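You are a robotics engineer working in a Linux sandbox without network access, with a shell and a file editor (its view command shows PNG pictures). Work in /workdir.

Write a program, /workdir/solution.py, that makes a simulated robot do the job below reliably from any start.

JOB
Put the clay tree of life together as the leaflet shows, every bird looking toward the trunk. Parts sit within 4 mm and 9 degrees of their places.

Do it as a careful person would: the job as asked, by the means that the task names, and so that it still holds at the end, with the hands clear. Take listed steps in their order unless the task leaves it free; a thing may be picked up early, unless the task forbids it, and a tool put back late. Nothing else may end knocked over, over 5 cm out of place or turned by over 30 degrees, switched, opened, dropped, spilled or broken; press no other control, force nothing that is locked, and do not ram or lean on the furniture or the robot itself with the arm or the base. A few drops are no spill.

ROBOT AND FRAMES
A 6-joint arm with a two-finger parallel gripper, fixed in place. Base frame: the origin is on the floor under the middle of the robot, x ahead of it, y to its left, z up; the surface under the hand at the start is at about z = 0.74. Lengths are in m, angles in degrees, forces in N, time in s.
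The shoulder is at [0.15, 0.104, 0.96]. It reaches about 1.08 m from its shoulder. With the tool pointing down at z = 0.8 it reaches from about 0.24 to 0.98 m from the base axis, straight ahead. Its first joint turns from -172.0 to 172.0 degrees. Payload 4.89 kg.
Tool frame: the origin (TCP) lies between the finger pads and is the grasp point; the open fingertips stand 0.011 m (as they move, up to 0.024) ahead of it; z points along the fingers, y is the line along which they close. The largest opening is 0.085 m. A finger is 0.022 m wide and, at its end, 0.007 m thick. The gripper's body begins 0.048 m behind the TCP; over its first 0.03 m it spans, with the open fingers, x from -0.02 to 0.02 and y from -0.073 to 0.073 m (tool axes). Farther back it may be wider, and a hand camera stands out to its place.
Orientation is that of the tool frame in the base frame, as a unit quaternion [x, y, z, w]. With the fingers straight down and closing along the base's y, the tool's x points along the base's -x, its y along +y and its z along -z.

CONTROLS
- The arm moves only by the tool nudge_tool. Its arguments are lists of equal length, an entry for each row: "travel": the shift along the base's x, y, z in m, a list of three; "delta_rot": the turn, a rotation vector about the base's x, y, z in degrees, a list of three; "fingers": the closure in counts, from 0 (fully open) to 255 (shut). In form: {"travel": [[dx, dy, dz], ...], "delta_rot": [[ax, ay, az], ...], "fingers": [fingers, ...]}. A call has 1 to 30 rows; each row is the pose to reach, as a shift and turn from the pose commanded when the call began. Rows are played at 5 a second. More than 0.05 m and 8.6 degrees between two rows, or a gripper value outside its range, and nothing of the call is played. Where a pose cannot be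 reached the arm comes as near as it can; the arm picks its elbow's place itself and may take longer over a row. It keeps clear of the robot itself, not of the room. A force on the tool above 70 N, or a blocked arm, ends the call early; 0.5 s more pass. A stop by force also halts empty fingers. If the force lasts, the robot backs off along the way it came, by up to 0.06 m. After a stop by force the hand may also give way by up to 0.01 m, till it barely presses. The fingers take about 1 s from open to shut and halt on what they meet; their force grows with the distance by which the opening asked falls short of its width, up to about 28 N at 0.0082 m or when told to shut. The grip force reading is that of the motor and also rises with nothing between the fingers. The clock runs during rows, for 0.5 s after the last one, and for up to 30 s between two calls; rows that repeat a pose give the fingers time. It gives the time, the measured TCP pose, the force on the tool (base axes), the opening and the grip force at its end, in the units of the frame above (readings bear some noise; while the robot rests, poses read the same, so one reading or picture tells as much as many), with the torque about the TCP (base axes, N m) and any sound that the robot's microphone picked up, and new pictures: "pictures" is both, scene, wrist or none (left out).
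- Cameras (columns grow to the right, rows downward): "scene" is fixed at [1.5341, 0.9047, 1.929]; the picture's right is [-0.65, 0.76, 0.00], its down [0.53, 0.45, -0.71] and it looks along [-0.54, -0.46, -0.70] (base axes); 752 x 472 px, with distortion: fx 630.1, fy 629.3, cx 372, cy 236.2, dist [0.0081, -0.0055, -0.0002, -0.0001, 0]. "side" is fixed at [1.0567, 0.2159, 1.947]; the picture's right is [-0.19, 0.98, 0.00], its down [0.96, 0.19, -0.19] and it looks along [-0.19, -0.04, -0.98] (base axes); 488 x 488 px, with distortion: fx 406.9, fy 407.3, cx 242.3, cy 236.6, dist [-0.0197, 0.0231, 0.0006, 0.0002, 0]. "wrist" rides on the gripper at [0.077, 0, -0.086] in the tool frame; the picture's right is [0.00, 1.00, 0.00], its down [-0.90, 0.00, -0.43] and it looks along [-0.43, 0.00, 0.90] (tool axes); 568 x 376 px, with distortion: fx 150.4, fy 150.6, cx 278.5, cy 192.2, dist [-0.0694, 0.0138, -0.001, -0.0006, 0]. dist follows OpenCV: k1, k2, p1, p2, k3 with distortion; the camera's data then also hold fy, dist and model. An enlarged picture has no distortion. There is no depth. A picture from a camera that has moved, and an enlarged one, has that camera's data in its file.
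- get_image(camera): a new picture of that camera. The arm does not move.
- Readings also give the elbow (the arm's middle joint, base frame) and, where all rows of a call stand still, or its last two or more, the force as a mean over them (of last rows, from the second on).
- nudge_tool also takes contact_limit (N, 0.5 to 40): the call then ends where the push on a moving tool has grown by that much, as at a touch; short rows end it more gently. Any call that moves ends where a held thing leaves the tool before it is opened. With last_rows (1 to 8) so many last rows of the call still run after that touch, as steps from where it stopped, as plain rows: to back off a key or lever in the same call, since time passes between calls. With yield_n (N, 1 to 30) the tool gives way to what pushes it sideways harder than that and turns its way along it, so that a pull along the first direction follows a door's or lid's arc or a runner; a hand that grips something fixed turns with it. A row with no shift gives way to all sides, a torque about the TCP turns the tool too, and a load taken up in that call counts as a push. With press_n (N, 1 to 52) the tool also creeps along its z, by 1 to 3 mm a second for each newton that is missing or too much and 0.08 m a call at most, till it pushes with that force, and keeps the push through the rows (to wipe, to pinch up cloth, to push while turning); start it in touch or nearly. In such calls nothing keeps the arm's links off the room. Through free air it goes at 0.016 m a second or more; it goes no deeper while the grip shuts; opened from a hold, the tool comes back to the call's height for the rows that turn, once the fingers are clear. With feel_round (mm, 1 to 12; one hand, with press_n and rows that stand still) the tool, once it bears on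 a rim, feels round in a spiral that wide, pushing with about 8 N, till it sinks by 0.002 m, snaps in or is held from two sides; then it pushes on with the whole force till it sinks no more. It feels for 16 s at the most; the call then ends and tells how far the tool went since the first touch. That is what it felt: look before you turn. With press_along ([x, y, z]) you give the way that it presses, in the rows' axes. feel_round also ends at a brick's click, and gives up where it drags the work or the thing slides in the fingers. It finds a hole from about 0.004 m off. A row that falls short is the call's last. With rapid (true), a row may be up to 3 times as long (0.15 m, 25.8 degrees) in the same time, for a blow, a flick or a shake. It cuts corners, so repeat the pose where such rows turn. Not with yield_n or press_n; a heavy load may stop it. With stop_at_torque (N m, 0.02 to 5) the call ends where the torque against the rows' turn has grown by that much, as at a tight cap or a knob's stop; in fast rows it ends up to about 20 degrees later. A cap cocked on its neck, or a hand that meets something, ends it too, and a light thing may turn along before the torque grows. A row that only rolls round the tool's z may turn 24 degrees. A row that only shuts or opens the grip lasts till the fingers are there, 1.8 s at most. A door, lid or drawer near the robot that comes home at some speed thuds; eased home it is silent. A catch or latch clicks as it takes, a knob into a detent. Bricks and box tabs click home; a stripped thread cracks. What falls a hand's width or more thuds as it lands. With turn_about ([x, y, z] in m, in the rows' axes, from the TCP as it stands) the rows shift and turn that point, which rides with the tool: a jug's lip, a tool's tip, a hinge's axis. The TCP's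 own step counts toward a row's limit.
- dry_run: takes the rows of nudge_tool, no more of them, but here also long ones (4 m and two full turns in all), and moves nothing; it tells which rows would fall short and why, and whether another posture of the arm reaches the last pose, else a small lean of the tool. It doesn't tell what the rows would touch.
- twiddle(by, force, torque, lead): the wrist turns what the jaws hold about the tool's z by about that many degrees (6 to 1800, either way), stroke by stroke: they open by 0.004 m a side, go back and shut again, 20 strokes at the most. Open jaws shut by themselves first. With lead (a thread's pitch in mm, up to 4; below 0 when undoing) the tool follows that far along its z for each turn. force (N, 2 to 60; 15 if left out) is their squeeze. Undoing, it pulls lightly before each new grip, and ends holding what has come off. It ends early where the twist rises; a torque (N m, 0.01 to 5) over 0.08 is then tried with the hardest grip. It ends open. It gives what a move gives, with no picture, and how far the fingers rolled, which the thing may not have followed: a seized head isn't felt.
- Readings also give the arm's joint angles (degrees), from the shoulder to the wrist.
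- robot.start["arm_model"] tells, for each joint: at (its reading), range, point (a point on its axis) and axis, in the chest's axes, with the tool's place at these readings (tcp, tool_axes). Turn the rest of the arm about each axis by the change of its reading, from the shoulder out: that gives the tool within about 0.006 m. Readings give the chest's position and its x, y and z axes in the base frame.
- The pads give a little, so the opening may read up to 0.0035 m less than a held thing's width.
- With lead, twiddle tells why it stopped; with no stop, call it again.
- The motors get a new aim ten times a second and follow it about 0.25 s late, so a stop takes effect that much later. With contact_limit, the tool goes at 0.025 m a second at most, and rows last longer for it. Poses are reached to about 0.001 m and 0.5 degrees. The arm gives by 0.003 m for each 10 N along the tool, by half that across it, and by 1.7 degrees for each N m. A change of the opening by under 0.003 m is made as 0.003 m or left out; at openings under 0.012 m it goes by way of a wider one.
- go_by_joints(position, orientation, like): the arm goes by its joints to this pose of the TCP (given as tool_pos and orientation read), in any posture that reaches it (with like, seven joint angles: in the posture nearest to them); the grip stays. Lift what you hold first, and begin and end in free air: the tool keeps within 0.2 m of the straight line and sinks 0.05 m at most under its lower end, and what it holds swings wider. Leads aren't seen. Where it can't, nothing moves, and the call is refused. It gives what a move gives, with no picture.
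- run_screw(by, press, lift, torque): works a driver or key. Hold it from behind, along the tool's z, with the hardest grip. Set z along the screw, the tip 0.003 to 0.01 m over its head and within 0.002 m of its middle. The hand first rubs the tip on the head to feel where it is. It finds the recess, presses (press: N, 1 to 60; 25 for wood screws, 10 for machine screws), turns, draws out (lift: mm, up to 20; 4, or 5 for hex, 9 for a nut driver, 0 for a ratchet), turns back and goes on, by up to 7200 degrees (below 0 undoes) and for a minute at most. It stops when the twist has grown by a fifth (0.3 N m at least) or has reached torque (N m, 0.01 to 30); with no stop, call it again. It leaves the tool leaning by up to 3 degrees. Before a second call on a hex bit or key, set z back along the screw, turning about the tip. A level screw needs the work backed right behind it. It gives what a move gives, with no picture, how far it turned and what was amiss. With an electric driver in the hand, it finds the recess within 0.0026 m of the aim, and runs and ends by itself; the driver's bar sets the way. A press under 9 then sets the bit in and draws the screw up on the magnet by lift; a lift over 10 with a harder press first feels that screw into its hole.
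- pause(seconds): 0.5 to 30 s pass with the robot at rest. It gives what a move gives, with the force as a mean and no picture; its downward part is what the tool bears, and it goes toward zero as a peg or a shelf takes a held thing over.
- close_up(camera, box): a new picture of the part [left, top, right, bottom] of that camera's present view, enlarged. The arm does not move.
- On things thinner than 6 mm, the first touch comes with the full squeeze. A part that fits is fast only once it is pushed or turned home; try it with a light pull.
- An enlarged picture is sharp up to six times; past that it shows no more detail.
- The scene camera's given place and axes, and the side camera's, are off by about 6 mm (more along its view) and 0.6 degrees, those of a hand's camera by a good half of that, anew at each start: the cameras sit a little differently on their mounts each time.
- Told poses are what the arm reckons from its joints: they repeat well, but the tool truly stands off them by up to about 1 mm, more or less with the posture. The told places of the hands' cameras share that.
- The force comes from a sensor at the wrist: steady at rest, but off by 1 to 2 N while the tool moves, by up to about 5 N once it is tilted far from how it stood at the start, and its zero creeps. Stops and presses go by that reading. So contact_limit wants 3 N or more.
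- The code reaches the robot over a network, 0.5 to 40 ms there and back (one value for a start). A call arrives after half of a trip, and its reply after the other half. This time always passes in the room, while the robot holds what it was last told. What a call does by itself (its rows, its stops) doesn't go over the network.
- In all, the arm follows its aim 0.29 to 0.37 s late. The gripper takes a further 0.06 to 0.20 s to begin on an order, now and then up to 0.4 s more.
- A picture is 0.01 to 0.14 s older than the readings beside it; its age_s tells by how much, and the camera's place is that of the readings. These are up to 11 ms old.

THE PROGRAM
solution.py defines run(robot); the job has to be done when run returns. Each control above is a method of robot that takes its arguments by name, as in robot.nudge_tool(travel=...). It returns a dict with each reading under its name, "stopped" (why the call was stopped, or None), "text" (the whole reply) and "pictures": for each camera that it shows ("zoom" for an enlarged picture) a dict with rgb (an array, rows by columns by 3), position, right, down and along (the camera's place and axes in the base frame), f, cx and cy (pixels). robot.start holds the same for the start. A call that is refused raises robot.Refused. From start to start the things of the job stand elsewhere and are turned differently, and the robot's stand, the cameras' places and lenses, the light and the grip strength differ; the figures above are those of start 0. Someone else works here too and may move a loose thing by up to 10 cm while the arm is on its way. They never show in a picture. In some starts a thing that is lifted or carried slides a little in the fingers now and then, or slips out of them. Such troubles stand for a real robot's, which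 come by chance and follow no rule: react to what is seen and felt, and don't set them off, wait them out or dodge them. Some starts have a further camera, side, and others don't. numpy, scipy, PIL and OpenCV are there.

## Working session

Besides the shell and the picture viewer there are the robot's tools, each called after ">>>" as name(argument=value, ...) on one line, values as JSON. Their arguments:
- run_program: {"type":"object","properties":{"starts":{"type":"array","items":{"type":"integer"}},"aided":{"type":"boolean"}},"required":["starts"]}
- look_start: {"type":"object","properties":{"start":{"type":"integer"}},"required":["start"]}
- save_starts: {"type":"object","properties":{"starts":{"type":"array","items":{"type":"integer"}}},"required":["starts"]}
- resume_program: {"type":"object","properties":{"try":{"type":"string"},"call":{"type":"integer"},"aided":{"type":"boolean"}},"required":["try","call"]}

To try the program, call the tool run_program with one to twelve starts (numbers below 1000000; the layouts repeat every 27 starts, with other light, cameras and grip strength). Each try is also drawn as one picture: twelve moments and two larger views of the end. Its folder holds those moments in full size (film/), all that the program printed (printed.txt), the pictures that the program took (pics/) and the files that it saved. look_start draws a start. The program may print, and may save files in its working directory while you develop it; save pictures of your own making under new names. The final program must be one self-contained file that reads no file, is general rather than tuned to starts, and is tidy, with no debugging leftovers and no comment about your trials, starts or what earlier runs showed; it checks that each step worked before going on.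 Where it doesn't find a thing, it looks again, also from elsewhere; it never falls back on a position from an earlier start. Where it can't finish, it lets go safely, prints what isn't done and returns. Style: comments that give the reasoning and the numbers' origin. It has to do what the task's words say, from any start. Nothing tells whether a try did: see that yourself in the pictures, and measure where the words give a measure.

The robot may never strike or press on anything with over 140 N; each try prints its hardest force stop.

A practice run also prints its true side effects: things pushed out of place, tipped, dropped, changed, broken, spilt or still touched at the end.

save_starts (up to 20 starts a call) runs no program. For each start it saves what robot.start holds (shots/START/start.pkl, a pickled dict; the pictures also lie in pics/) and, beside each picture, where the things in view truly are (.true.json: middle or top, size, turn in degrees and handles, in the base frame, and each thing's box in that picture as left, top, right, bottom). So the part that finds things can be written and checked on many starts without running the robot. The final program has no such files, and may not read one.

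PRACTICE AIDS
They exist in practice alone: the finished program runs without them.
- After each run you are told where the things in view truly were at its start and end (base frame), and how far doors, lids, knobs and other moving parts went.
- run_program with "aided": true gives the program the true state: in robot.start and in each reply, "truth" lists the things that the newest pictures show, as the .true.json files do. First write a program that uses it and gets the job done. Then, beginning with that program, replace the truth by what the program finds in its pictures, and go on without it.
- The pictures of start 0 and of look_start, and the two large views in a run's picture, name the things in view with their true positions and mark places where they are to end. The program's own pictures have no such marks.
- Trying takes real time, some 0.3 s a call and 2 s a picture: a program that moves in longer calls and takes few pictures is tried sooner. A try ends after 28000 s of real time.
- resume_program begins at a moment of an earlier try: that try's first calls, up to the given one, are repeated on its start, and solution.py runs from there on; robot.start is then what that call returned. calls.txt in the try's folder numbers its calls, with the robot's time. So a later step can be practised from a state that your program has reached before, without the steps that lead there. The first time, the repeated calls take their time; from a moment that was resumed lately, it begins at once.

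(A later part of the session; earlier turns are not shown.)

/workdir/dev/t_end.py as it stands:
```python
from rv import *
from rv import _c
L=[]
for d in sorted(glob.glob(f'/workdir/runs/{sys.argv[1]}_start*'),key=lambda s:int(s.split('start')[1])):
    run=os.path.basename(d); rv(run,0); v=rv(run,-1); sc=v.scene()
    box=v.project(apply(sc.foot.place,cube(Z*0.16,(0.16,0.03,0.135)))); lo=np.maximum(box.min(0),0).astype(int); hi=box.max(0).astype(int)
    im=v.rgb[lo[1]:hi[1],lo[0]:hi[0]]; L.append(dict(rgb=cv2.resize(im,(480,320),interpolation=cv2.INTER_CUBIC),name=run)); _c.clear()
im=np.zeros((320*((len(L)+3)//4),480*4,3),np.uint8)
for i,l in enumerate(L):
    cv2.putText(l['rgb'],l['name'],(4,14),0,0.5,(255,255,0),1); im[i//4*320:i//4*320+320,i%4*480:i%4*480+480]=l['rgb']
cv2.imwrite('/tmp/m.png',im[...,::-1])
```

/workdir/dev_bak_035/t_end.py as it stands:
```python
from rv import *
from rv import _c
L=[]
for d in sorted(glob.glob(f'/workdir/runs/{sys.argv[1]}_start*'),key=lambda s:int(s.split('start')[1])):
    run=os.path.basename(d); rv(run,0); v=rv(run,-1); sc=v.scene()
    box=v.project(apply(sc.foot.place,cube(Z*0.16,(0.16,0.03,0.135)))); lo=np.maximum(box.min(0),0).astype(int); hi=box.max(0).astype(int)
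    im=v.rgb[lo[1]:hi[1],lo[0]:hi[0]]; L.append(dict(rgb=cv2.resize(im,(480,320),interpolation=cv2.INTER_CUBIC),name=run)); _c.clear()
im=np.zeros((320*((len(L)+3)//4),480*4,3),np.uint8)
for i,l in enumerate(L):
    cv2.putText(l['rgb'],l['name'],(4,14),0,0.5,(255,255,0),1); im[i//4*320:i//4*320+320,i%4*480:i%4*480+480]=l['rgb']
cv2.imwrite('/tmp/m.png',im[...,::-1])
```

>>> run_program(starts=[189,190,191,192,193,194,195,196,197,198,199,200])

```text
start 189: the program ran to its end; ended at 890 s after 454 calls; force stops 0; side effects: none; picture: runs/036_start189/film.png
truly, at the start (base frame, m): tree foot middle [0.726, 0.271, 0.781], turned 90.0 degrees; short trunk piece middle [0.851, 0.07, 0.783], turned -49.0 degrees; long bough middle [0.643, 0.016, 0.775], turned 90.0 degrees; clay flower middle [0.908, 0.015, 0.774], turned -125.0 degrees; clay bird middle [0.911, 0.079, 0.772], turned 135.0 degrees; candle cup middle [0.772, 0.101, 0.767], turned 11.0 degrees; short candle middle [0.851, 0.225, 0.785], turned 90.0 degrees; clay flower middle [0.737, -0.052, 0.774], turned -139.0 degrees; clay bird middle [0.781, -0.03, 0.772], turned -86.0 degrees; candle cup middle [0.788, 0.412, 0.767], turned -31.0 degrees; short candle middle [0.851, 0.315, 0.785], turned 90.0 degrees; tall trunk piece middle [0.897, 0.339, 0.791], turned 104.0 degrees; short bough middle [0.644, 0.496, 0.775], turned 90.0 degrees; clay flower middle [0.853, 0.608, 0.774], turned 7.0 degrees; clay bird middle [0.616, 0.296, 0.772], turned -85.0 degrees; clay flower middle [0.761, 0.644, 0.774], turned 163.0 degrees
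truly, at the end (base frame, m): tree foot middle [0.726, 0.271, 0.781], turned 90.0 degrees; short trunk piece middle [0.726, 0.27, 0.825], turned -90.0 degrees; long bough middle [0.725, 0.27, 0.862], turned 90.0 degrees; clay flower middle [0.725, 0.222, 0.885], turned -90.0 degrees; clay bird middle [0.725, 0.178, 0.883], turned 90.0 degrees; candle cup middle [0.726, 0.406, 0.878], turned -94.0 degrees; short candle middle [0.725, 0.135, 0.911], turned 101.0 degrees; clay flower middle [0.725, 0.318, 0.885], turned -90.0 degrees; clay bird middle [0.725, 0.362, 0.883], turned -90.0 degrees; candle cup middle [0.725, 0.135, 0.878], turned 57.0 degrees; short candle middle [0.726, 0.406, 0.911], turned 117.0 degrees; tall trunk piece middle [0.725, 0.27, 0.908], turned 90.0 degrees; short bough middle [0.725, 0.27, 0.954], turned 90.0 degrees; clay flower middle [0.725, 0.224, 0.977], turned 90.0 degrees; clay bird middle [0.724, 0.18, 0.975], turned 90.0 degrees; clay flower middle [0.726, 0.317, 0.977], turned 90.0 degrees
The tree is complete.

start 190: the program ran to its end; ended at 786 s after 398 calls; force stops 0; side effects: none; picture: runs/036_start190/film.png
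truly, at the start (base frame, m): tree foot middle [0.635, 0.123, 0.781], turned 89.0 degrees; short trunk piece middle [0.68, 0.292, 0.783], turned -60.0 degrees; long bough middle [0.55, -0.131, 0.775], turned 89.0 degrees; clay flower middle [0.829, 0.028, 0.774], turned -77.0 degrees; clay bird middle [0.791, -0.022, 0.772], turned 97.0 degrees; candle cup middle [0.783, -0.131, 0.767], turned 104.0 degrees; short candle middle [0.76, 0.076, 0.785], turned 89.0 degrees; clay flower middle [0.769, -0.206, 0.774], turned -120.0 degrees; clay bird middle [0.62, -0.219, 0.772], turned 31.0 degrees; candle cup middle [0.632, 0.0, 0.767], turned -78.0 degrees; short candle middle [0.761, 0.166, 0.785], turned 89.0 degrees; tall trunk piece middle [0.609, 0.378, 0.791], turned 168.0 degrees; short bough middle [0.557, 0.349, 0.775], turned 89.0 degrees; clay flower middle [0.784, 0.342, 0.774], turned 125.0 degrees; clay bird middle [0.532, 0.183, 0.772], turned 1.0 degrees; clay flower middle [0.773, 0.413, 0.774], turned 157.0 degrees
truly, at the end (base frame, m): tree foot middle [0.635, 0.123, 0.781], turned 89.0 degrees; short trunk piece middle [0.635, 0.123, 0.825], turned -91.0 degrees; long bough middle [0.635, 0.123, 0.862], turned 89.0 degrees; clay flower middle [0.636, 0.171, 0.885], turned -91.0 degrees; clay bird middle [0.637, 0.215, 0.883], turned -91.0 degrees; candle cup middle [0.638, 0.258, 0.878], turned 39.0 degrees; short candle middle [0.633, -0.012, 0.911], turned 100.0 degrees; clay flower middle [0.635, 0.075, 0.885], turned -91.0 degrees; clay bird middle [0.634, 0.031, 0.883], turned 89.0 degrees; candle cup middle [0.633, -0.012, 0.878], turned -18.0 degrees; short candle middle [0.638, 0.258, 0.911], turned 132.0 degrees; tall trunk piece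 middle [0.636, 0.123, 0.908], turned 89.0 degrees; short bough middle [0.636, 0.123, 0.954], turned 89.0 degrees; clay flower middle [0.635, 0.077, 0.977], turned 89.0 degrees; clay bird middle [0.635, 0.033, 0.975], turned 89.0 degrees; clay flower middle [0.636, 0.169, 0.977], turned 89.0 degrees
The tree is complete.

start 191: the program ran to its end; ended at 856 s after 425 calls; force stops 0; side effects: none; picture: runs/036_start191/film.png
truly, at the start (base frame, m): tree foot middle [0.628, 0.275, 0.781], turned 90.0 degrees; short trunk piece middle [0.783, 0.078, 0.783], turned 23.0 degrees; long bough middle [0.546, 0.02, 0.775], turned 90.0 degrees; clay flower middle [0.791, 0.305, 0.774], turned 177.0 degrees; clay bird middle [0.746, 0.137, 0.772], turned -78.0 degrees; candle cup middle [0.871, 0.215, 0.754], turned 78.0 degrees; short candle middle [0.753, 0.23, 0.785], turned 90.0 degrees; clay flower middle [0.743, -0.089, 0.774], turned 71.0 degrees; clay bird middle [0.637, 0.005, 0.772], turned -110.0 degrees; candle cup middle [0.809, 0.378, 0.767], turned -159.0 degrees; short candle middle [0.753, 0.32, 0.785], turned 90.0 degrees; tall trunk piece middle [0.673, 0.112, 0.791], turned -158.0 degrees; short bough middle [0.572, 0.574, 0.775], turned -82.0 degrees; clay flower middle [0.802, 0.558, 0.774], turned -17.0 degrees; clay bird middle [0.659, 0.475, 0.772], turned 169.0 degrees; clay flower middle [0.771, 0.438, 0.774], turned -2.0 degrees
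truly, at the end (base frame, m): tree foot middle [0.628, 0.275, 0.781], turned 90.0 degrees; short trunk piece middle [0.628, 0.275, 0.825], turned 90.0 degrees; long bough middle [0.628, 0.275, 0.862], turned 90.0 degrees; clay flower middle [0.628, 0.323, 0.885], turned 90.0 degrees; clay bird middle [0.629, 0.183, 0.883], turned 90.0 degrees; candle cup middle [0.628, 0.41, 0.878], turned -151.0 degrees; short candle middle [0.629, 0.14, 0.911], turned 104.0 degrees; clay flower middle [0.628, 0.227, 0.885], turned 90.0 degrees; clay bird middle [0.628, 0.367, 0.883], turned -90.0 degrees; candle cup middle [0.629, 0.14, 0.878], turned -103.0 degrees; short candle middle [0.628, 0.411, 0.911], turned 120.0 degrees; tall trunk piece middle [0.628, 0.275, 0.908], turned -88.0 degrees; short bough middle [0.628, 0.275, 0.954], turned -90.0 degrees; clay flower middle [0.628, 0.321, 0.977], turned 90.0 degrees; clay bird middle [0.628, 0.365, 0.975], turned -90.0 degrees; clay flower middle [0.629, 0.229, 0.977], turned 90.0 degrees
The tree is complete.

start 192: the program ran to its end; ended at 824 s after 413 calls; force stops 0; side effects: none; picture: runs/036_start192/film.png
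truly, at the start (base frame, m): tree foot middle [0.652, 0.228, 0.781], turned 174.0 degrees; short trunk piece middle [0.769, 0.04, 0.783], turned 3.0 degrees; long bough middle [0.546, -0.039, 0.775], turned 88.0 degrees; clay flower middle [0.609, 0.118, 0.774], turned -178.0 degrees; clay bird middle [0.789, -0.02, 0.772], turned 24.0 degrees; candle cup middle [0.811, 0.203, 0.767], turned -17.0 degrees; short candle middle [0.76, 0.164, 0.785], turned 88.0 degrees; clay flower middle [0.739, -0.146, 0.774], turned 77.0 degrees; clay bird middle [0.677, -0.14, 0.772], turned 76.0 degrees; candle cup middle [0.544, 0.414, 0.767], turned -143.0 degrees; short candle middle [0.763, 0.254, 0.785], turned 88.0 degrees; tall trunk piece middle [0.663, 0.064, 0.791], turned 74.0 degrees; short bough middle [0.542, 0.567, 0.775], turned 79.0 degrees; clay flower middle [0.811, 0.325, 0.774], turned 169.0 degrees; clay bird middle [0.797, 0.38, 0.772], turned -7.0 degrees; clay flower middle [0.708, 0.494, 0.774], turned -65.0 degrees
truly, at the end (base frame, m): tree foot middle [0.652, 0.228, 0.781], turned 174.0 degrees; short trunk piece middle [0.652, 0.228, 0.825], turned -6.0 degrees; long bough middle [0.652, 0.229, 0.862], turned 174.0 degrees; clay flower middle [0.699, 0.223, 0.885], turned -6.0 degrees; clay bird middle [0.56, 0.239, 0.883], turned -6.0 degrees; candle cup middle [0.517, 0.243, 0.878], turned -22.0 degrees; short candle middle [0.786, 0.214, 0.911], turned -144.0 degrees; clay flower middle [0.604, 0.234, 0.885], turned 174.0 degrees; clay bird middle [0.744, 0.219, 0.883], turned 174.0 degrees; candle cup middle [0.786, 0.214, 0.878], turned -1.0 degrees; short candle middle [0.517, 0.244, 0.911], turned -159.0 degrees; tall trunk piece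 middle [0.651, 0.229, 0.908], turned 174.0 degrees; short bough middle [0.651, 0.229, 0.954], turned -6.0 degrees; clay flower middle [0.697, 0.224, 0.977], turned 174.0 degrees; clay bird middle [0.562, 0.238, 0.975], turned -6.0 degrees; clay flower middle [0.605, 0.234, 0.977], turned 174.0 degrees
The tree is complete.

start 193: the program ran to its end; ended at 896 s after 451 calls; force stops 0; side effects: none; picture: runs/036_start193/film.png
truly, at the start (base frame, m): tree foot middle [0.628, 0.226, 0.781], turned 91.0 degrees; short trunk piece middle [0.814, 0.348, 0.783], turned -42.0 degrees; long bough middle [0.55, -0.03, 0.775], turned 91.0 degrees; clay flower middle [0.794, -0.076, 0.774], turned -101.0 degrees; clay bird middle [0.785, 0.141, 0.772], turned -114.0 degrees; candle cup middle [0.656, 0.007, 0.767], turned -136.0 degrees; short candle middle [0.753, 0.183, 0.785], turned 91.0 degrees; clay flower middle [0.601, -0.056, 0.774], turned 118.0 degrees; clay bird middle [0.747, -0.087, 0.772], turned 58.0 degrees; candle cup middle [0.667, 0.092, 0.767], turned -73.0 degrees; short candle middle [0.752, 0.273, 0.785], turned 91.0 degrees; tall trunk piece middle [0.521, 0.36, 0.791], turned -166.0 degrees; short bough middle [0.786, 0.511, 0.775], turned -98.0 degrees; clay flower middle [0.683, 0.696, 0.748], turned -174.0 degrees; clay bird middle [0.629, 0.35, 0.772], turned -73.0 degrees; clay flower middle [0.615, 0.569, 0.774], turned 32.0 degrees
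truly, at the end (base frame, m): tree foot middle [0.628, 0.226, 0.781], turned 91.0 degrees; short trunk piece middle [0.628, 0.226, 0.825], turned -89.0 degrees; long bough middle [0.627, 0.226, 0.862], turned 91.0 degrees; clay flower middle [0.628, 0.178, 0.885], turned -89.0 degrees; clay bird middle [0.626, 0.318, 0.883], turned -89.0 degrees; candle cup middle [0.63, 0.091, 0.878], turned -51.0 degrees; short candle middle [0.63, 0.091, 0.911], turned 107.0 degrees; clay flower middle [0.627, 0.274, 0.885], turned 91.0 degrees; clay bird middle [0.629, 0.134, 0.883], turned 91.0 degrees; candle cup middle [0.625, 0.361, 0.878], turned 180.0 degrees; short candle middle [0.625, 0.362, 0.911], turned 121.0 degrees; tall trunk piece middle [0.628, 0.226, 0.908], turned -89.0 degrees; short bough middle [0.627, 0.226, 0.954], turned -89.0 degrees; clay flower middle [0.628, 0.18, 0.977], turned 91.0 degrees; clay bird middle [0.626, 0.316, 0.975], turned -89.0 degrees; clay flower middle [0.627, 0.272, 0.977], turned -89.0 degrees
The tree is complete.

start 194: the program ran to its end; ended at 781 s after 423 calls; force stops 0; side effects: none; picture: runs/036_start194/film.png
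truly, at the start (base frame, m): tree foot middle [0.692, 0.237, 0.781], turned 91.0 degrees; short trunk piece middle [0.726, -0.012, 0.783], turned 78.0 degrees; long bough middle [0.612, -0.019, 0.775], turned 91.0 degrees; clay flower middle [0.867, 0.019, 0.774], turned -45.0 degrees; clay bird middle [0.795, -0.027, 0.772], turned 55.0 degrees; candle cup middle [0.861, -0.075, 0.767], turned -55.0 degrees; short candle middle [0.817, 0.193, 0.785], turned 91.0 degrees; clay flower middle [0.676, -0.048, 0.774], turned 81.0 degrees; clay bird middle [0.683, -0.099, 0.772], turned 151.0 degrees; candle cup middle [0.84, 0.103, 0.767], turned 171.0 degrees; short candle middle [0.816, 0.283, 0.785], turned 91.0 degrees; tall trunk piece middle [0.797, 0.584, 0.791], turned 62.0 degrees; short bough middle [0.608, 0.461, 0.775], turned 91.0 degrees; clay flower middle [0.873, 0.211, 0.774], turned -39.0 degrees; clay bird middle [0.713, 0.422, 0.772], turned 145.0 degrees; clay flower middle [0.882, 0.309, 0.774], turned -96.0 degrees
truly, at the end (base frame, m): tree foot middle [0.692, 0.237, 0.781], turned 91.0 degrees; short trunk piece middle [0.692, 0.237, 0.825], turned 91.0 degrees; long bough middle [0.692, 0.237, 0.862], turned 91.0 degrees; clay flower middle [0.691, 0.285, 0.885], turned -89.0 degrees; clay bird middle [0.693, 0.145, 0.883], turned 91.0 degrees; candle cup middle [0.69, 0.372, 0.878], turned -124.0 degrees; short candle middle [0.694, 0.101, 0.911], turned 105.0 degrees; clay flower middle [0.693, 0.189, 0.885], turned 91.0 degrees; clay bird middle [0.69, 0.329, 0.883], turned -89.0 degrees; candle cup middle [0.694, 0.102, 0.878], turned -119.0 degrees; short candle middle [0.69, 0.372, 0.911], turned 119.0 degrees; tall trunk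 piece middle [0.692, 0.237, 0.908], turned 91.0 degrees; short bough middle [0.692, 0.237, 0.954], turned 91.0 degrees; clay flower middle [0.692, 0.283, 0.977], turned -89.0 degrees; clay bird middle [0.693, 0.147, 0.975], turned 91.0 degrees; clay flower middle [0.693, 0.191, 0.977], turned -89.0 degrees
The tree is complete.

start 195: the program ran to its end; ended at 762 s after 411 calls; force stops 0; side effects: none; picture: runs/036_start195/film.png
truly, at the start (base frame, m): tree foot middle [0.631, 0.305, 0.781], turned 91.0 degrees; short trunk piece middle [0.791, 0.22, 0.783], turned 169.0 degrees; long bough middle [0.555, 0.048, 0.775], turned 91.0 degrees; clay flower middle [0.641, 0.078, 0.774], turned -95.0 degrees; clay bird middle [0.816, 0.165, 0.772], turned 45.0 degrees; candle cup middle [0.781, 0.097, 0.767], turned -8.0 degrees; short candle middle [0.757, 0.262, 0.785], turned 91.0 degrees; clay flower middle [0.789, 0.007, 0.774], turned -31.0 degrees; clay bird middle [0.637, -0.06, 0.772], turned 98.0 degrees; candle cup middle [0.725, 0.501, 0.767], turned -99.0 degrees; short candle middle [0.755, 0.352, 0.785], turned 91.0 degrees; tall trunk piece middle [0.737, 0.661, 0.791], turned -11.0 degrees; short bough middle [0.642, 0.633, 0.775], turned 85.0 degrees; clay flower middle [0.822, 0.326, 0.774], turned -153.0 degrees; clay bird middle [0.539, 0.672, 0.772], turned 61.0 degrees; clay flower middle [0.59, 0.569, 0.774], turned 87.0 degrees
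truly, at the end (base frame, m): tree foot middle [0.631, 0.305, 0.781], turned 91.0 degrees; short trunk piece middle [0.631, 0.305, 0.825], turned -89.0 degrees; long bough middle [0.631, 0.305, 0.862], turned 91.0 degrees; clay flower middle [0.632, 0.257, 0.885], turned -89.0 degrees; clay bird middle [0.633, 0.213, 0.883], turned 91.0 degrees; candle cup middle [0.634, 0.17, 0.878], turned 67.0 degrees; short candle middle [0.634, 0.169, 0.911], turned -178.0 degrees; clay flower middle [0.63, 0.353, 0.885], turned -89.0 degrees; clay bird middle [0.629, 0.397, 0.883], turned -89.0 degrees; candle cup middle [0.628, 0.44, 0.878], turned 179.0 degrees; short candle middle [0.628, 0.44, 0.911], turned 122.0 degrees; tall trunk piece middle [0.631, 0.305, 0.908], turned -89.0 degrees; short bough middle [0.631, 0.305, 0.954], turned 92.0 degrees; clay flower middle [0.632, 0.258, 0.977], turned -88.0 degrees; clay bird middle [0.634, 0.215, 0.975], turned 91.0 degrees; clay flower middle [0.63, 0.351, 0.977], turned 92.0 degrees
The tree is complete.

start 196: the program ran to its end; ended at 785 s after 405 calls; force stops 0; side effects: none; picture: runs/036_start196/film.png
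truly, at the start (base frame, m): tree foot middle [0.635, 0.13, 0.781], turned 89.0 degrees; short trunk piece middle [0.711, -0.133, 0.783], turned 5.0 degrees; long bough middle [0.549, -0.123, 0.775], turned 89.0 degrees; clay flower middle [0.598, -0.091, 0.774], turned 1.0 degrees; clay bird middle [0.804, -0.155, 0.772], turned 127.0 degrees; candle cup middle [0.799, 0.058, 0.767], turned -148.0 degrees; short candle middle [0.759, 0.083, 0.785], turned 89.0 degrees; clay flower middle [0.594, -0.185, 0.774], turned -180.0 degrees; clay bird middle [0.648, -0.195, 0.772], turned 105.0 degrees; candle cup middle [0.795, 0.268, 0.767], turned 113.0 degrees; short candle middle [0.761, 0.173, 0.785], turned 89.0 degrees; tall trunk piece middle [0.816, 0.155, 0.791], turned -23.0 degrees; short bough middle [0.557, 0.357, 0.775], turned 89.0 degrees; clay flower middle [0.515, 0.237, 0.774], turned 91.0 degrees; clay bird middle [0.525, 0.119, 0.772], turned -85.0 degrees; clay flower middle [0.732, 0.44, 0.774], turned 177.0 degrees
truly, at the end (base frame, m): tree foot middle [0.635, 0.13, 0.781], turned 89.0 degrees; short trunk piece middle [0.635, 0.13, 0.825], turned 89.0 degrees; long bough middle [0.635, 0.13, 0.862], turned 89.0 degrees; clay flower middle [0.634, 0.082, 0.885], turned 89.0 degrees; clay bird middle [0.637, 0.222, 0.883], turned -91.0 degrees; candle cup middle [0.633, -0.005, 0.878], turned -69.0 degrees; short candle middle [0.633, -0.005, 0.911], turned 102.0 degrees; clay flower middle [0.636, 0.178, 0.885], turned 89.0 degrees; clay bird middle [0.634, 0.038, 0.883], turned 89.0 degrees; candle cup middle [0.637, 0.265, 0.878], turned 24.0 degrees; short candle middle [0.637, 0.265, 0.911], turned 148.0 degrees; tall trunk piece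 middle [0.635, 0.13, 0.908], turned -91.0 degrees; short bough middle [0.635, 0.13, 0.954], turned 89.0 degrees; clay flower middle [0.634, 0.084, 0.977], turned 89.0 degrees; clay bird middle [0.637, 0.22, 0.975], turned -91.0 degrees; clay flower middle [0.635, 0.176, 0.977], turned 89.0 degrees
The tree is complete.

start 197: the program ran to its end; ended at 1081 s after 529 calls; force stops 0; side effects: none; picture: runs/036_start197/film.png
truly, at the start (base frame, m): tree foot middle [0.741, 0.181, 0.781], turned 91.0 degrees; short trunk piece middle [0.76, 0.015, 0.783], turned 143.0 degrees; long bough middle [0.663, -0.076, 0.775], turned 91.0 degrees; clay flower middle [0.924, -0.004, 0.774], turned 146.0 degrees; clay bird middle [0.858, -0.069, 0.772], turned 70.0 degrees; candle cup middle [0.625, 0.218, 0.767], turned -30.0 degrees; short candle middle [0.866, 0.137, 0.785], turned 91.0 degrees; clay flower middle [0.777, -0.105, 0.774], turned -144.0 degrees; clay bird middle [0.833, -0.144, 0.772], turned -65.0 degrees; candle cup middle [0.877, 0.35, 0.767], turned -12.0 degrees; short candle middle [0.865, 0.227, 0.785], turned 91.0 degrees; tall trunk piece middle [0.937, 0.202, 0.791], turned 160.0 degrees; short bough middle [0.649, 0.505, 0.775], turned 178.0 degrees; clay flower middle [0.897, 0.413, 0.774], turned 109.0 degrees; clay bird middle [0.921, 0.295, 0.772], turned 136.0 degrees; clay flower middle [0.731, 0.312, 0.774], turned 134.0 degrees
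truly, at the end (base frame, m): tree foot middle [0.741, 0.181, 0.781], turned 91.0 degrees; short trunk piece middle [0.741, 0.18, 0.825], turned 91.0 degrees; long bough middle [0.741, 0.18, 0.862], turned 90.0 degrees; clay flower middle [0.741, 0.228, 0.885], turned 90.0 degrees; clay bird middle [0.741, 0.088, 0.883], turned 90.0 degrees; candle cup middle [0.741, 0.046, 0.878], turned 65.0 degrees; short candle middle [0.741, 0.046, 0.911], turned 102.0 degrees; clay flower middle [0.741, 0.132, 0.885], turned -90.0 degrees; clay bird middle [0.741, 0.273, 0.883], turned -90.0 degrees; candle cup middle [0.741, 0.316, 0.878], turned -96.0 degrees; short candle middle [0.741, 0.316, 0.911], turned 150.0 degrees; tall trunk piece middle [0.741, 0.18, 0.908], turned 90.0 degrees; short bough middle [0.741, 0.181, 0.954], turned 91.0 degrees; clay flower middle [0.741, 0.227, 0.977], turned 90.0 degrees; clay bird middle [0.742, 0.09, 0.975], turned 91.0 degrees; clay flower middle [0.741, 0.135, 0.977], turned -89.0 degrees
The tree is complete.

start 198: the program ran to its end; ended at 998 s after 499 calls; force stops 0; side effects: none; picture: runs/036_start198/film.png
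truly, at the start (base frame, m): tree foot middle [0.635, 0.238, 0.781], turned 91.0 degrees; short trunk piece middle [0.643, 0.113, 0.783], turned 91.0 degrees; long bough middle [0.559, -0.019, 0.775], turned 91.0 degrees; clay flower middle [0.766, 0.076, 0.774], turned -136.0 degrees; clay bird middle [0.755, -0.002, 0.772], turned -31.0 degrees; candle cup middle [0.701, 0.083, 0.767], turned 42.0 degrees; short candle middle [0.761, 0.196, 0.785], turned 91.0 degrees; clay flower middle [0.771, -0.073, 0.774], turned 172.0 degrees; clay bird middle [0.635, -0.091, 0.772], turned 110.0 degrees; candle cup middle [0.739, 0.525, 0.767], turned 89.0 degrees; short candle middle [0.759, 0.286, 0.785], turned 91.0 degrees; tall trunk piece middle [0.533, 0.198, 0.791], turned -96.0 degrees; short bough middle [0.548, 0.461, 0.775], turned 91.0 degrees; clay flower middle [0.815, 0.166, 0.774], turned -66.0 degrees; clay bird middle [0.749, 0.578, 0.772], turned -38.0 degrees; clay flower middle [0.621, 0.542, 0.774], turned 80.0 degrees
truly, at the end (base frame, m): tree foot middle [0.635, 0.238, 0.781], turned 91.0 degrees; short trunk piece middle [0.635, 0.238, 0.825], turned 91.0 degrees; long bough middle [0.635, 0.238, 0.862], turned 91.0 degrees; clay flower middle [0.634, 0.286, 0.885], turned 91.0 degrees; clay bird middle [0.637, 0.146, 0.883], turned 91.0 degrees; candle cup middle [0.637, 0.103, 0.878], turned 125.0 degrees; short candle middle [0.637, 0.102, 0.911], turned 104.0 degrees; clay flower middle [0.635, 0.19, 0.885], turned -89.0 degrees; clay bird middle [0.633, 0.33, 0.883], turned -89.0 degrees; candle cup middle [0.632, 0.373, 0.878], turned -25.0 degrees; short candle middle [0.632, 0.374, 0.911], turned 125.0 degrees; tall trunk piece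 middle [0.635, 0.238, 0.908], turned -89.0 degrees; short bough middle [0.635, 0.238, 0.954], turned 91.0 degrees; clay flower middle [0.636, 0.191, 0.977], turned -89.0 degrees; clay bird middle [0.632, 0.327, 0.975], turned -89.0 degrees; clay flower middle [0.634, 0.283, 0.977], turned -88.0 degrees
Looking again: the short trunk is no longer where it was.
Looking again: the cup does not sit right.
The tree is complete.

start 199: the program ran to its end; ended at 781 s after 394 calls; force stops 0; side effects: none; picture: runs/036_start199/film.png
truly, at the start (base frame, m): tree foot middle [0.678, 0.125, 0.781], turned 90.0 degrees; short trunk piece middle [0.814, 0.252, 0.783], turned 72.0 degrees; long bough middle [0.596, -0.13, 0.775], turned 90.0 degrees; clay flower middle [0.538, -0.107, 0.762], turned -2.0 degrees; clay bird middle [0.839, -0.092, 0.772], turned 63.0 degrees; candle cup middle [0.827, 0.306, 0.767], turned 0.0 degrees; short candle middle [0.803, 0.08, 0.785], turned 90.0 degrees; clay flower middle [0.765, -0.203, 0.774], turned -177.0 degrees; clay bird middle [0.77, -0.151, 0.772], turned 12.0 degrees; candle cup middle [0.801, 0.41, 0.767], turned 80.0 degrees; short candle middle [0.803, 0.17, 0.785], turned 90.0 degrees; tall trunk piece middle [0.75, 0.005, 0.791], turned -120.0 degrees; short bough middle [0.596, 0.35, 0.775], turned 90.0 degrees; clay flower middle [0.658, 0.376, 0.774], turned 36.0 degrees; clay bird middle [0.791, 0.365, 0.772], turned 168.0 degrees; clay flower middle [0.619, 0.491, 0.774], turned 76.0 degrees
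truly, at the end (base frame, m): tree foot middle [0.678, 0.125, 0.781], turned 90.0 degrees; short trunk piece middle [0.678, 0.125, 0.825], turned 90.0 degrees; long bough middle [0.678, 0.125, 0.862], turned 90.0 degrees; clay flower middle [0.678, 0.173, 0.885], turned -90.0 degrees; clay bird middle [0.678, 0.218, 0.883], turned -91.0 degrees; candle cup middle [0.679, 0.26, 0.878], turned -96.0 degrees; short candle middle [0.678, -0.01, 0.911], turned 102.0 degrees; clay flower middle [0.678, 0.077, 0.885], turned -90.0 degrees; clay bird middle [0.678, 0.033, 0.883], turned 90.0 degrees; candle cup middle [0.678, -0.01, 0.878], turned 123.0 degrees; short candle middle [0.678, 0.261, 0.911], turned 135.0 degrees; tall trunk piece middle [0.678, 0.125, 0.908], turned -91.0 degrees; short bough middle [0.678, 0.125, 0.954], turned 89.0 degrees; clay flower middle [0.677, 0.079, 0.977], turned 89.0 degrees; clay bird middle [0.679, 0.215, 0.975], turned -90.0 degrees; clay flower middle [0.679, 0.171, 0.977], turned -90.0 degrees
The tree is complete.

start 200: the program ran to its end; ended at 872 s after 450 calls; force stops 0; side effects: none; picture: runs/036_start200/film.png
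truly, at the start (base frame, m): tree foot middle [0.536, 0.434, 0.781], turned 136.0 degrees; short trunk piece middle [0.879, 0.335, 0.783], turned 172.0 degrees; long bough middle [0.663, 0.198, 0.775], turned 136.0 degrees; clay flower middle [0.77, 0.434, 0.774], turned 109.0 degrees; clay bird middle [0.749, 0.49, 0.772], turned -173.0 degrees; candle cup middle [0.685, 0.316, 0.767], turned -117.0 degrees; short candle middle [0.654, 0.493, 0.785], turned 136.0 degrees; clay flower middle [0.773, 0.247, 0.774], turned -151.0 degrees; clay bird middle [0.786, 0.17, 0.772], turned 46.0 degrees; candle cup middle [0.737, 0.38, 0.767], turned 148.0 degrees; short candle middle [0.589, 0.555, 0.785], turned 136.0 degrees; tall trunk piece middle [0.631, 0.582, 0.791], turned -105.0 degrees; short bough middle [0.332, 0.506, 0.775], turned 154.0 degrees; clay flower middle [0.487, 0.548, 0.774], turned -47.0 degrees; clay bird middle [0.57, 0.622, 0.772], turned -60.0 degrees; clay flower middle [0.194, 0.67, 0.774], turned 61.0 degrees
truly, at the end (base frame, m): tree foot middle [0.536, 0.434, 0.781], turned 136.0 degrees; short trunk piece middle [0.536, 0.434, 0.825], turned 137.0 degrees; long bough middle [0.536, 0.434, 0.862], turned 137.0 degrees; clay flower middle [0.571, 0.402, 0.885], turned 136.0 degrees; clay bird middle [0.468, 0.498, 0.883], turned -43.0 degrees; candle cup middle [0.634, 0.341, 0.878], turned -95.0 degrees; short candle middle [0.634, 0.341, 0.911], turned 102.0 degrees; clay flower middle [0.5, 0.467, 0.885], turned 137.0 degrees; clay bird middle [0.603, 0.371, 0.883], turned 137.0 degrees; candle cup middle [0.438, 0.527, 0.878], turned 63.0 degrees; short candle middle [0.438, 0.527, 0.911], turned -103.0 degrees; tall trunk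 piece middle [0.535, 0.434, 0.908], turned -43.0 degrees; short bough middle [0.535, 0.434, 0.954], turned 137.0 degrees; clay flower middle [0.569, 0.403, 0.977], turned -43.0 degrees; clay bird middle [0.469, 0.495, 0.975], turned -42.0 degrees; clay flower middle [0.502, 0.465, 0.977], turned -43.0 degrees
Looking again: the cup does not sit right.
The tree is complete.
```

```bash
cd /workdir/dev; export OMP_NUM_THREADS=1 OPENBLAS_NUM_THREADS=1; python t_end.py 036; cat hooks.py; for s in 198 200; do grep -n -B14 -A8 "does not sit" ../runs/036_start$s/log.txt | cut -c1-220; done
```

```text
# ======================= development hooks (not in the final file) =======================
import pickle, time, traceback
LOG=dict(views=[],events=[]); JOB=[None]
def _f(v,k=1000,n=1): return '('+','.join(f'{x*k:.{n}f}' for x in np.ravel(v))+')'
def _rel(a,b):
    d=inverse(a)@b; return _f(d[:3,3])+_f(rotation_vector(d),1)
def say(*a):
    with open('log.txt','a') as f: _print(f'[{_T[0]:4.0f}]',*a,file=f)
_T=[0]; TAG=['']; SLOT=[None]; _print=print
_note=Arm.note
def note(self,reply):
    _note(self,reply); _T[0]=reply.get('t',0); self.reply=reply; self.force=np.array(reply['contact_force'])
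    txt=reply.get('text','')
    ls=[l for l in txt.splitlines() if any(w in l for w in ('heard','leant on','out of reach','short'))]
    if ls: say('   TEXT',ls)
Arm.note=note
_look=Arm.look
def look(self,points,load=None):
    v=_look(self,points,load); v.n=len(LOG['views']); J=JOB[0]; S=J.scene
    th=S.things+([S.held] if S.held else [])
    LOG['views'].append(dict(rgb=cv2.imencode('.png',v.rgb)[1],f=v.f,centre=v.centre,told=v.told,camera=v.camera,hand=v.hand,grey=v.grey.copy(),width=self.width,t=_T[0],tag=TAG[0],force=self.force,tool=self.tool,slot=SLOT[0] and J.steps.index(SLOT[0]),slots=[th.index(x.thing) if x.thing in th else None for x in J.steps],
        things=[(t.kind.name,t.place,t.slot is not None) for t in th],board=S.board.copy(),leaflet=S.leaflet,held=S.held and (S.held.kind.name,J.grip,-1)))
    return v
Arm.look=look
_feel=Arm.feel
def feel(self,goal,step,limit):
    a=self.tool; r=_feel(self,goal,step,limit)
    if r or step<0.002: say(f'   feel from {_f((a-goal)[:3,3])} to {_f((self.tool-goal)[:3,3])} F{_f(self.force,1)}',(r or '')[:60])
    return r
Arm.feel=feel
_mf=Arm.move_fingers
def mf(self,o):
    _mf(self,o)
    if o==0: say(f'   shut {self.width*1000:.1f} F{_f(self.force,1)}')
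Arm.move_fingers=mf
_fit=fit
FITS=[]
def fit(shape,place,views,*a,**k):
    r=_fit(shape,place,views,*a,**k); FITS.append((r,place,shape)); del FITS[:-80]; return r
def _ag(f): return f'{f.agreement:.2f}/{f.count}'
def wrapm(cls,name,before=None,after=None):
    orig=getattr(cls,name)
    def w(self,*a,**k):
        c=before(self,*a,**k) if before else None
        try: r=orig(self,*a,**k)
        except Exception as e:
            if after: after(self,c,e,*a,**k)
            raise
        if after: after(self,c,r,*a,**k)
        return r
    setattr(cls,name,w)
def _things(J): return '; '.join(f'{t.kind.name}{_f(t.centre,1,3)}{t.tilt:.0f}{"?"*bool(t.doubtful)}' for t in J.scene.loose() if t.doubtful)+' MISSING '+str([k.name for k in J.scene.missing()])
def _nv(): return f'v{len(LOG["views"])-1}'
wrapm(Job,'calibrate_on_foot',None,lambda J,c,r,o:say('calib',_nv(),r,'corr',_rel(np.eye(4),J.arm.correction),'foot',_f(J.scene.foot.place[:3,3],1,4),round(heading(J.scene.foot.place[:3,0]),1),[_ag(f[0]) for f in FITS[-5:]]))
wrapm(Job,'survey',None,lambda J,c,r,v:say('survey',_nv(),_things(J)))
wrapm(Job,'follow_tree',None,lambda J,c,r,v:say('follow_tree',_nv(),_f(J.scene.foot.place[:3,3],1,4),round(heading(J.scene.foot.place[:3,0]),1)))
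wrapm(Job,'inspect',lambda J,t:t.place,lambda J,c,r,t:say('inspect',_nv(),t.kind.name,_rel(c,t.place),f'tilt {t.tilt:.0f}',r or ''))
wrapm(Job,'take',lambda J,m:say(f'TAKE {m.thing.kind.name} at {_f(m.thing.centre,1,3)} tilt {m.thing.tilt:.0f} cost {m.cost:.1f} az {m.grasp.azimuth} pitch {m.grasp.pitch} w {m.grasp.width*1000:.0f} manner {m.grasp.manner} way {m.way[2]*1000:.0f} to {_f(m.goal[:3,3],1,3)}'))
_judge=Scene.judge; MER=[]
def judge(self,*a,**k):
    r=_judge(self,*a,**k); MER.append(round(float(r[0]),2)); del MER[:-8]; return r
Scene.judge=judge
wrapm(Job,'confirm',lambda J,t:(MER.clear(),t.place)[1],lambda J,c,r,t:say('   confirm',_nv(),_rel(c,t.place),sorted(MER)[::-1][:2],r or ''))
wrapm(Job,'close_on',None,lambda J,c,r,m:say('   near',_nv(),_ag(FITS[-1][0]),_rel(FITS[-1][1],FITS[-1][0].place)))
wrapm(Job,'look_at_load',lambda J,*a:J.grip,lambda J,c,r,*a:say('   load',_nv(),_rel(c,J.grip),' '.join(_ag(f[0]) for f in FITS[-3:]),f'w {J.arm.width*1000:.1f}'))
def _tw(J,s):
    return f'twist {wrap(2*(heading(s.thing.place[:3,0])-heading(J.scene.foot.place[:3,0])))/2:.1f}'
QUIET=[False]
wrapm(Job,'refit',lambda J,s,v:(s.thing.place,SLOT[0] and SLOT[0].seat()),lambda J,c,r,s,v:QUIET[0] or say('   refit',s.kind.name,_nv(),_ag(FITS[-1][0]),*(('seat moved',_rel(c[1],SLOT[0].seat())) if SLOT[0] and SLOT[0].parent is s else ('moved',_rel(c[0],s.thing.place),'off',s.parent and _rel(s.seat(),s.thing.place))),_tw(J,s)))
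wrapm(Job,'is_on',None,lambda J,c,r,s,g:say('   is_on',_nv(),r,f'gap {g*1000:.1f}',_ag(FITS[-2][0]),_ag(FITS[-1][0])))
wrapm(Job,'mount',lambda J,m,s:SLOT.__setitem__(0,s),lambda J,c,r,m,s:SLOT.__setitem__(0,None))
AUD=[]
_adm=Slot.admits
def adm(self,place):
    r=_adm(self,place)
    if QUIET[0]:
        off=inverse(self.seat())@place; AUD.append(f'{self.kind.name[:9]} {_ag(FITS[-1][0])} {np.linalg.norm(off[:3,3])*1000:.1f}mm {angle(off[:3,2],Z):.1f}d'+('' if r else ' BAD'))
    return r
Slot.admits=adm
wrapm(Job,'audit',lambda J:(QUIET.__setitem__(0,True),AUD.clear()),lambda J,c,r:(QUIET.__setitem__(0,False),say('AUDIT',_nv(),r,'; '.join(AUD),[_tw(J,s) for s in J.steps if s.thing and 'bough' in s.kind.name])))
wrapm(Job,'straighten',lambda J,s,g:s.lever>0.06 and J.swung_by(J.arm.tool@g),lambda J,c,r,s,g:c and say('   straighten',f'{c[0]*1000:.1f}mm {c[1]:.2f} -> {J.swung_by(J.arm.tool@g)[1]:.2f}',r or ''))
wrapm(Job,'true_up',None,lambda J,c,r:r and say('TRUE_UP',r))
def print(*a,**k):
    if not str(a[0]).startswith('Placed'): _print(*a,**k)
    say('>>',*a)
_init=Job.__init__
def init(self,robot):
    _init(self,robot); JOB[0]=self
Job.__init__=init
_run=run
def run(robot):
    try: _run(robot)
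    except Exception: print(traceback.format_exc())
    finally:
        J=JOB[0]; LOG['things']=[(t.kind.name,t.place,t.slot is not None) for t in J.scene.things]
        pickle.dump(LOG,open('views.pkl','wb')); say('cpu',time.process_time())
89-[ 507]    is_on v57 True gap -0.7 0.80/95 0.25/162
90-[ 507]    straighten 1.3mm -0.56 -> -0.56 
91-[ 511]    refit cup v58 0.91/553 moved (-0.6,-0.3,0.7)(-0.1,0.1,-0.5) off (-0.8,0.5,-0.0)(-0.0,0.0,-0.3) twist -0.6
92-[ 511] >> Placed the cup.
93-[ 511] TAKE cup at (0.739,0.525,0.767) tilt 0 cost 0.1 az 0 pitch 0 w 28 manner 0 way 90 to (0.632,0.373,0.863)
94-[ 515]    confirm v59 (-0.1,-0.3,-0.3)(-0.0,-0.1,1.0) [1.33] 
95-[ 525]    shut 27.6 F(0.1,0.0,1.2)
96-[ 525]    near v60 0.94/554 (0.2,0.3,-0.4)(-0.0,0.0,0.3)
97-[ 534]    load v61 (-0.2,-0.6,-0.0)(-0.1,-0.0,-0.9) 0.89/494 0.88/492 0.88/490 w 27.6
98-[ 534]    refit long bough v61 0.83/197 seat moved (-0.4,0.8,-0.0)(0.0,-0.0,-0.3) twist -0.5
99-[ 542]    feel from (-0.1,-0.1,15.0) to (-0.3,-0.1,0.1) F(-0.4,0.7,1.4) 
100-[ 542]    is_on v62 True gap -0.9 0.83/103 0.23/165
101-[ 542]    straighten 1.1mm -0.46 -> -0.46 
102-[ 546]    refit cup v63 0.98/518 moved (-0.3,4.4,0.9)(0.1,-0.3,4.9) off (-0.6,4.1,-0.0)(-0.0,-0.0,4.9) twist 4.4
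103:[ 546] >> Looking again: the cup does not sit right.
104-[ 570] AUDIT v69 [] pink flow 0.98/496 0.8mm 0.3d; pink flow 0.98/472 0.8mm 0.3d; blue bird 0.81/441 0.9mm 0.6d; blue bird 0.86/423 0.7mm 0.4d; cup 0.96/792 0.9mm 0.2d; cup 0.96/719 0.8mm 0.2d ['twist -2.1']
105-[ 570] survey v69  MISSING []
106-[ 595] AUDIT v71 [] pink flow 0.99/493 0.6mm 0.3d; pink flow 0.99/467 0.6mm 0.2d; blue bird 0.81/446 0.6mm 0.4d; blue bird 0.86/429 0.7mm 0.3d; cup 0.93/817 0.7mm 0.3d; cup 0.97/717 0.9mm 0.3d ['twist -2.1']
107-[ 600]    refit cup v72 0.92/556 moved (-0.7,0.2,0.0)(-0.0,-0.0,0.3) off (-0.3,0.6,-0.0)(-0.0,-0.0,0.3) twist -1.9
108-[ 608]    shut 27.2 F(-0.8,0.3,0.3)
109-[ 608]    near v73 0.92/555 (0.5,-0.0,-0.7)(0.0,-0.2,-0.1)
110-[ 610]    feel from (-4.8,0.1,0.0) to (0.4,0.2,0.1) F(-0.7,-0.3,1.1) 
111-[ 610]    straighten 4.9mm -2.08 -> 0.13 
66-[ 350]    is_on v42 True gap -1.0 0.75/223 0.11/266
67-[ 350]    straighten 0.4mm 0.26 -> 0.26 
68-[ 354]    refit blue bird v43 0.96/427 moved (0.3,-0.1,1.0)(-0.2,0.1,-0.1) off (-0.1,0.3,0.0)(0.0,-0.0,-0.1) twist 0.5
69-[ 354] >> Placed the blue bird.
70-[ 354] TAKE cup at (0.684,0.317,0.766) tilt 0 cost 0.1 az 120 pitch 0 w 28 manner 0 way 90 to (0.634,0.343,0.863)
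71-[ 362]    confirm v44 (-0.5,-0.4,-0.0)(0.1,0.0,1.9) [1.37] 
72-[ 372]    shut 28.1 F(0.1,0.0,0.5)
73-[ 372]    near v45 0.95/557 (0.1,0.3,-0.2)(0.1,-0.0,-0.0)
74-[ 378]    load v46 (-0.2,-0.5,-0.0)(0.2,-0.0,0.8) 0.91/494 0.91/492 0.91/492 w 28.1
75-[ 378]    refit long bough v46 0.98/203 seat moved (-0.6,0.2,-0.0)(-0.0,-0.0,-0.1) twist 0.6
76-[ 393]    feel from (-0.0,-0.4,15.0) to (0.1,0.0,0.0) F(0.3,-0.1,0.2) 
77-[ 393]    is_on v47 True gap -1.0 0.84/81 0.22/143
78-[ 393]    straighten 1.4mm 0.60 -> 0.60 
79-[ 397]    refit cup v48 0.85/535 moved (-0.1,-4.4,1.0)(0.0,0.0,-3.4) off (-0.3,-4.4,-0.0)(0.0,0.0,-3.3) twist -2.8
80:[ 397] >> Looking again: the cup does not sit right.
81-[ 421] AUDIT v54 [] pink flow 0.97/475 0.5mm 0.3d; pink flow 0.98/492 0.5mm 0.4d; blue bird 0.87/428 0.6mm 0.2d; blue bird 0.83/442 0.5mm 0.6d; cup 0.82/744 0.7mm 0.7d ['twist 2.9']
82-[ 421] survey v54  MISSING []
83-[ 437]    refit cup v55 0.65/551 moved (0.3,0.2,0.0)(0.0,-0.0,-0.4) off (0.7,0.2,-0.0)(-0.0,0.0,-3.9) twist -1.0
84-[ 445]    shut 28.1 F(0.3,-0.1,0.4)
85-[ 445]    near v56 0.64/554 (-0.2,-0.1,-1.0)(0.0,-0.4,-0.1)
86-[ 447]    feel from (4.1,4.5,0.0) to (0.5,0.1,0.2) F(0.6,0.0,0.2) 
87-[ 447]    straighten 6.3mm 2.69 -> 0.32 
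88-[ 452] TRUE_UP True
```

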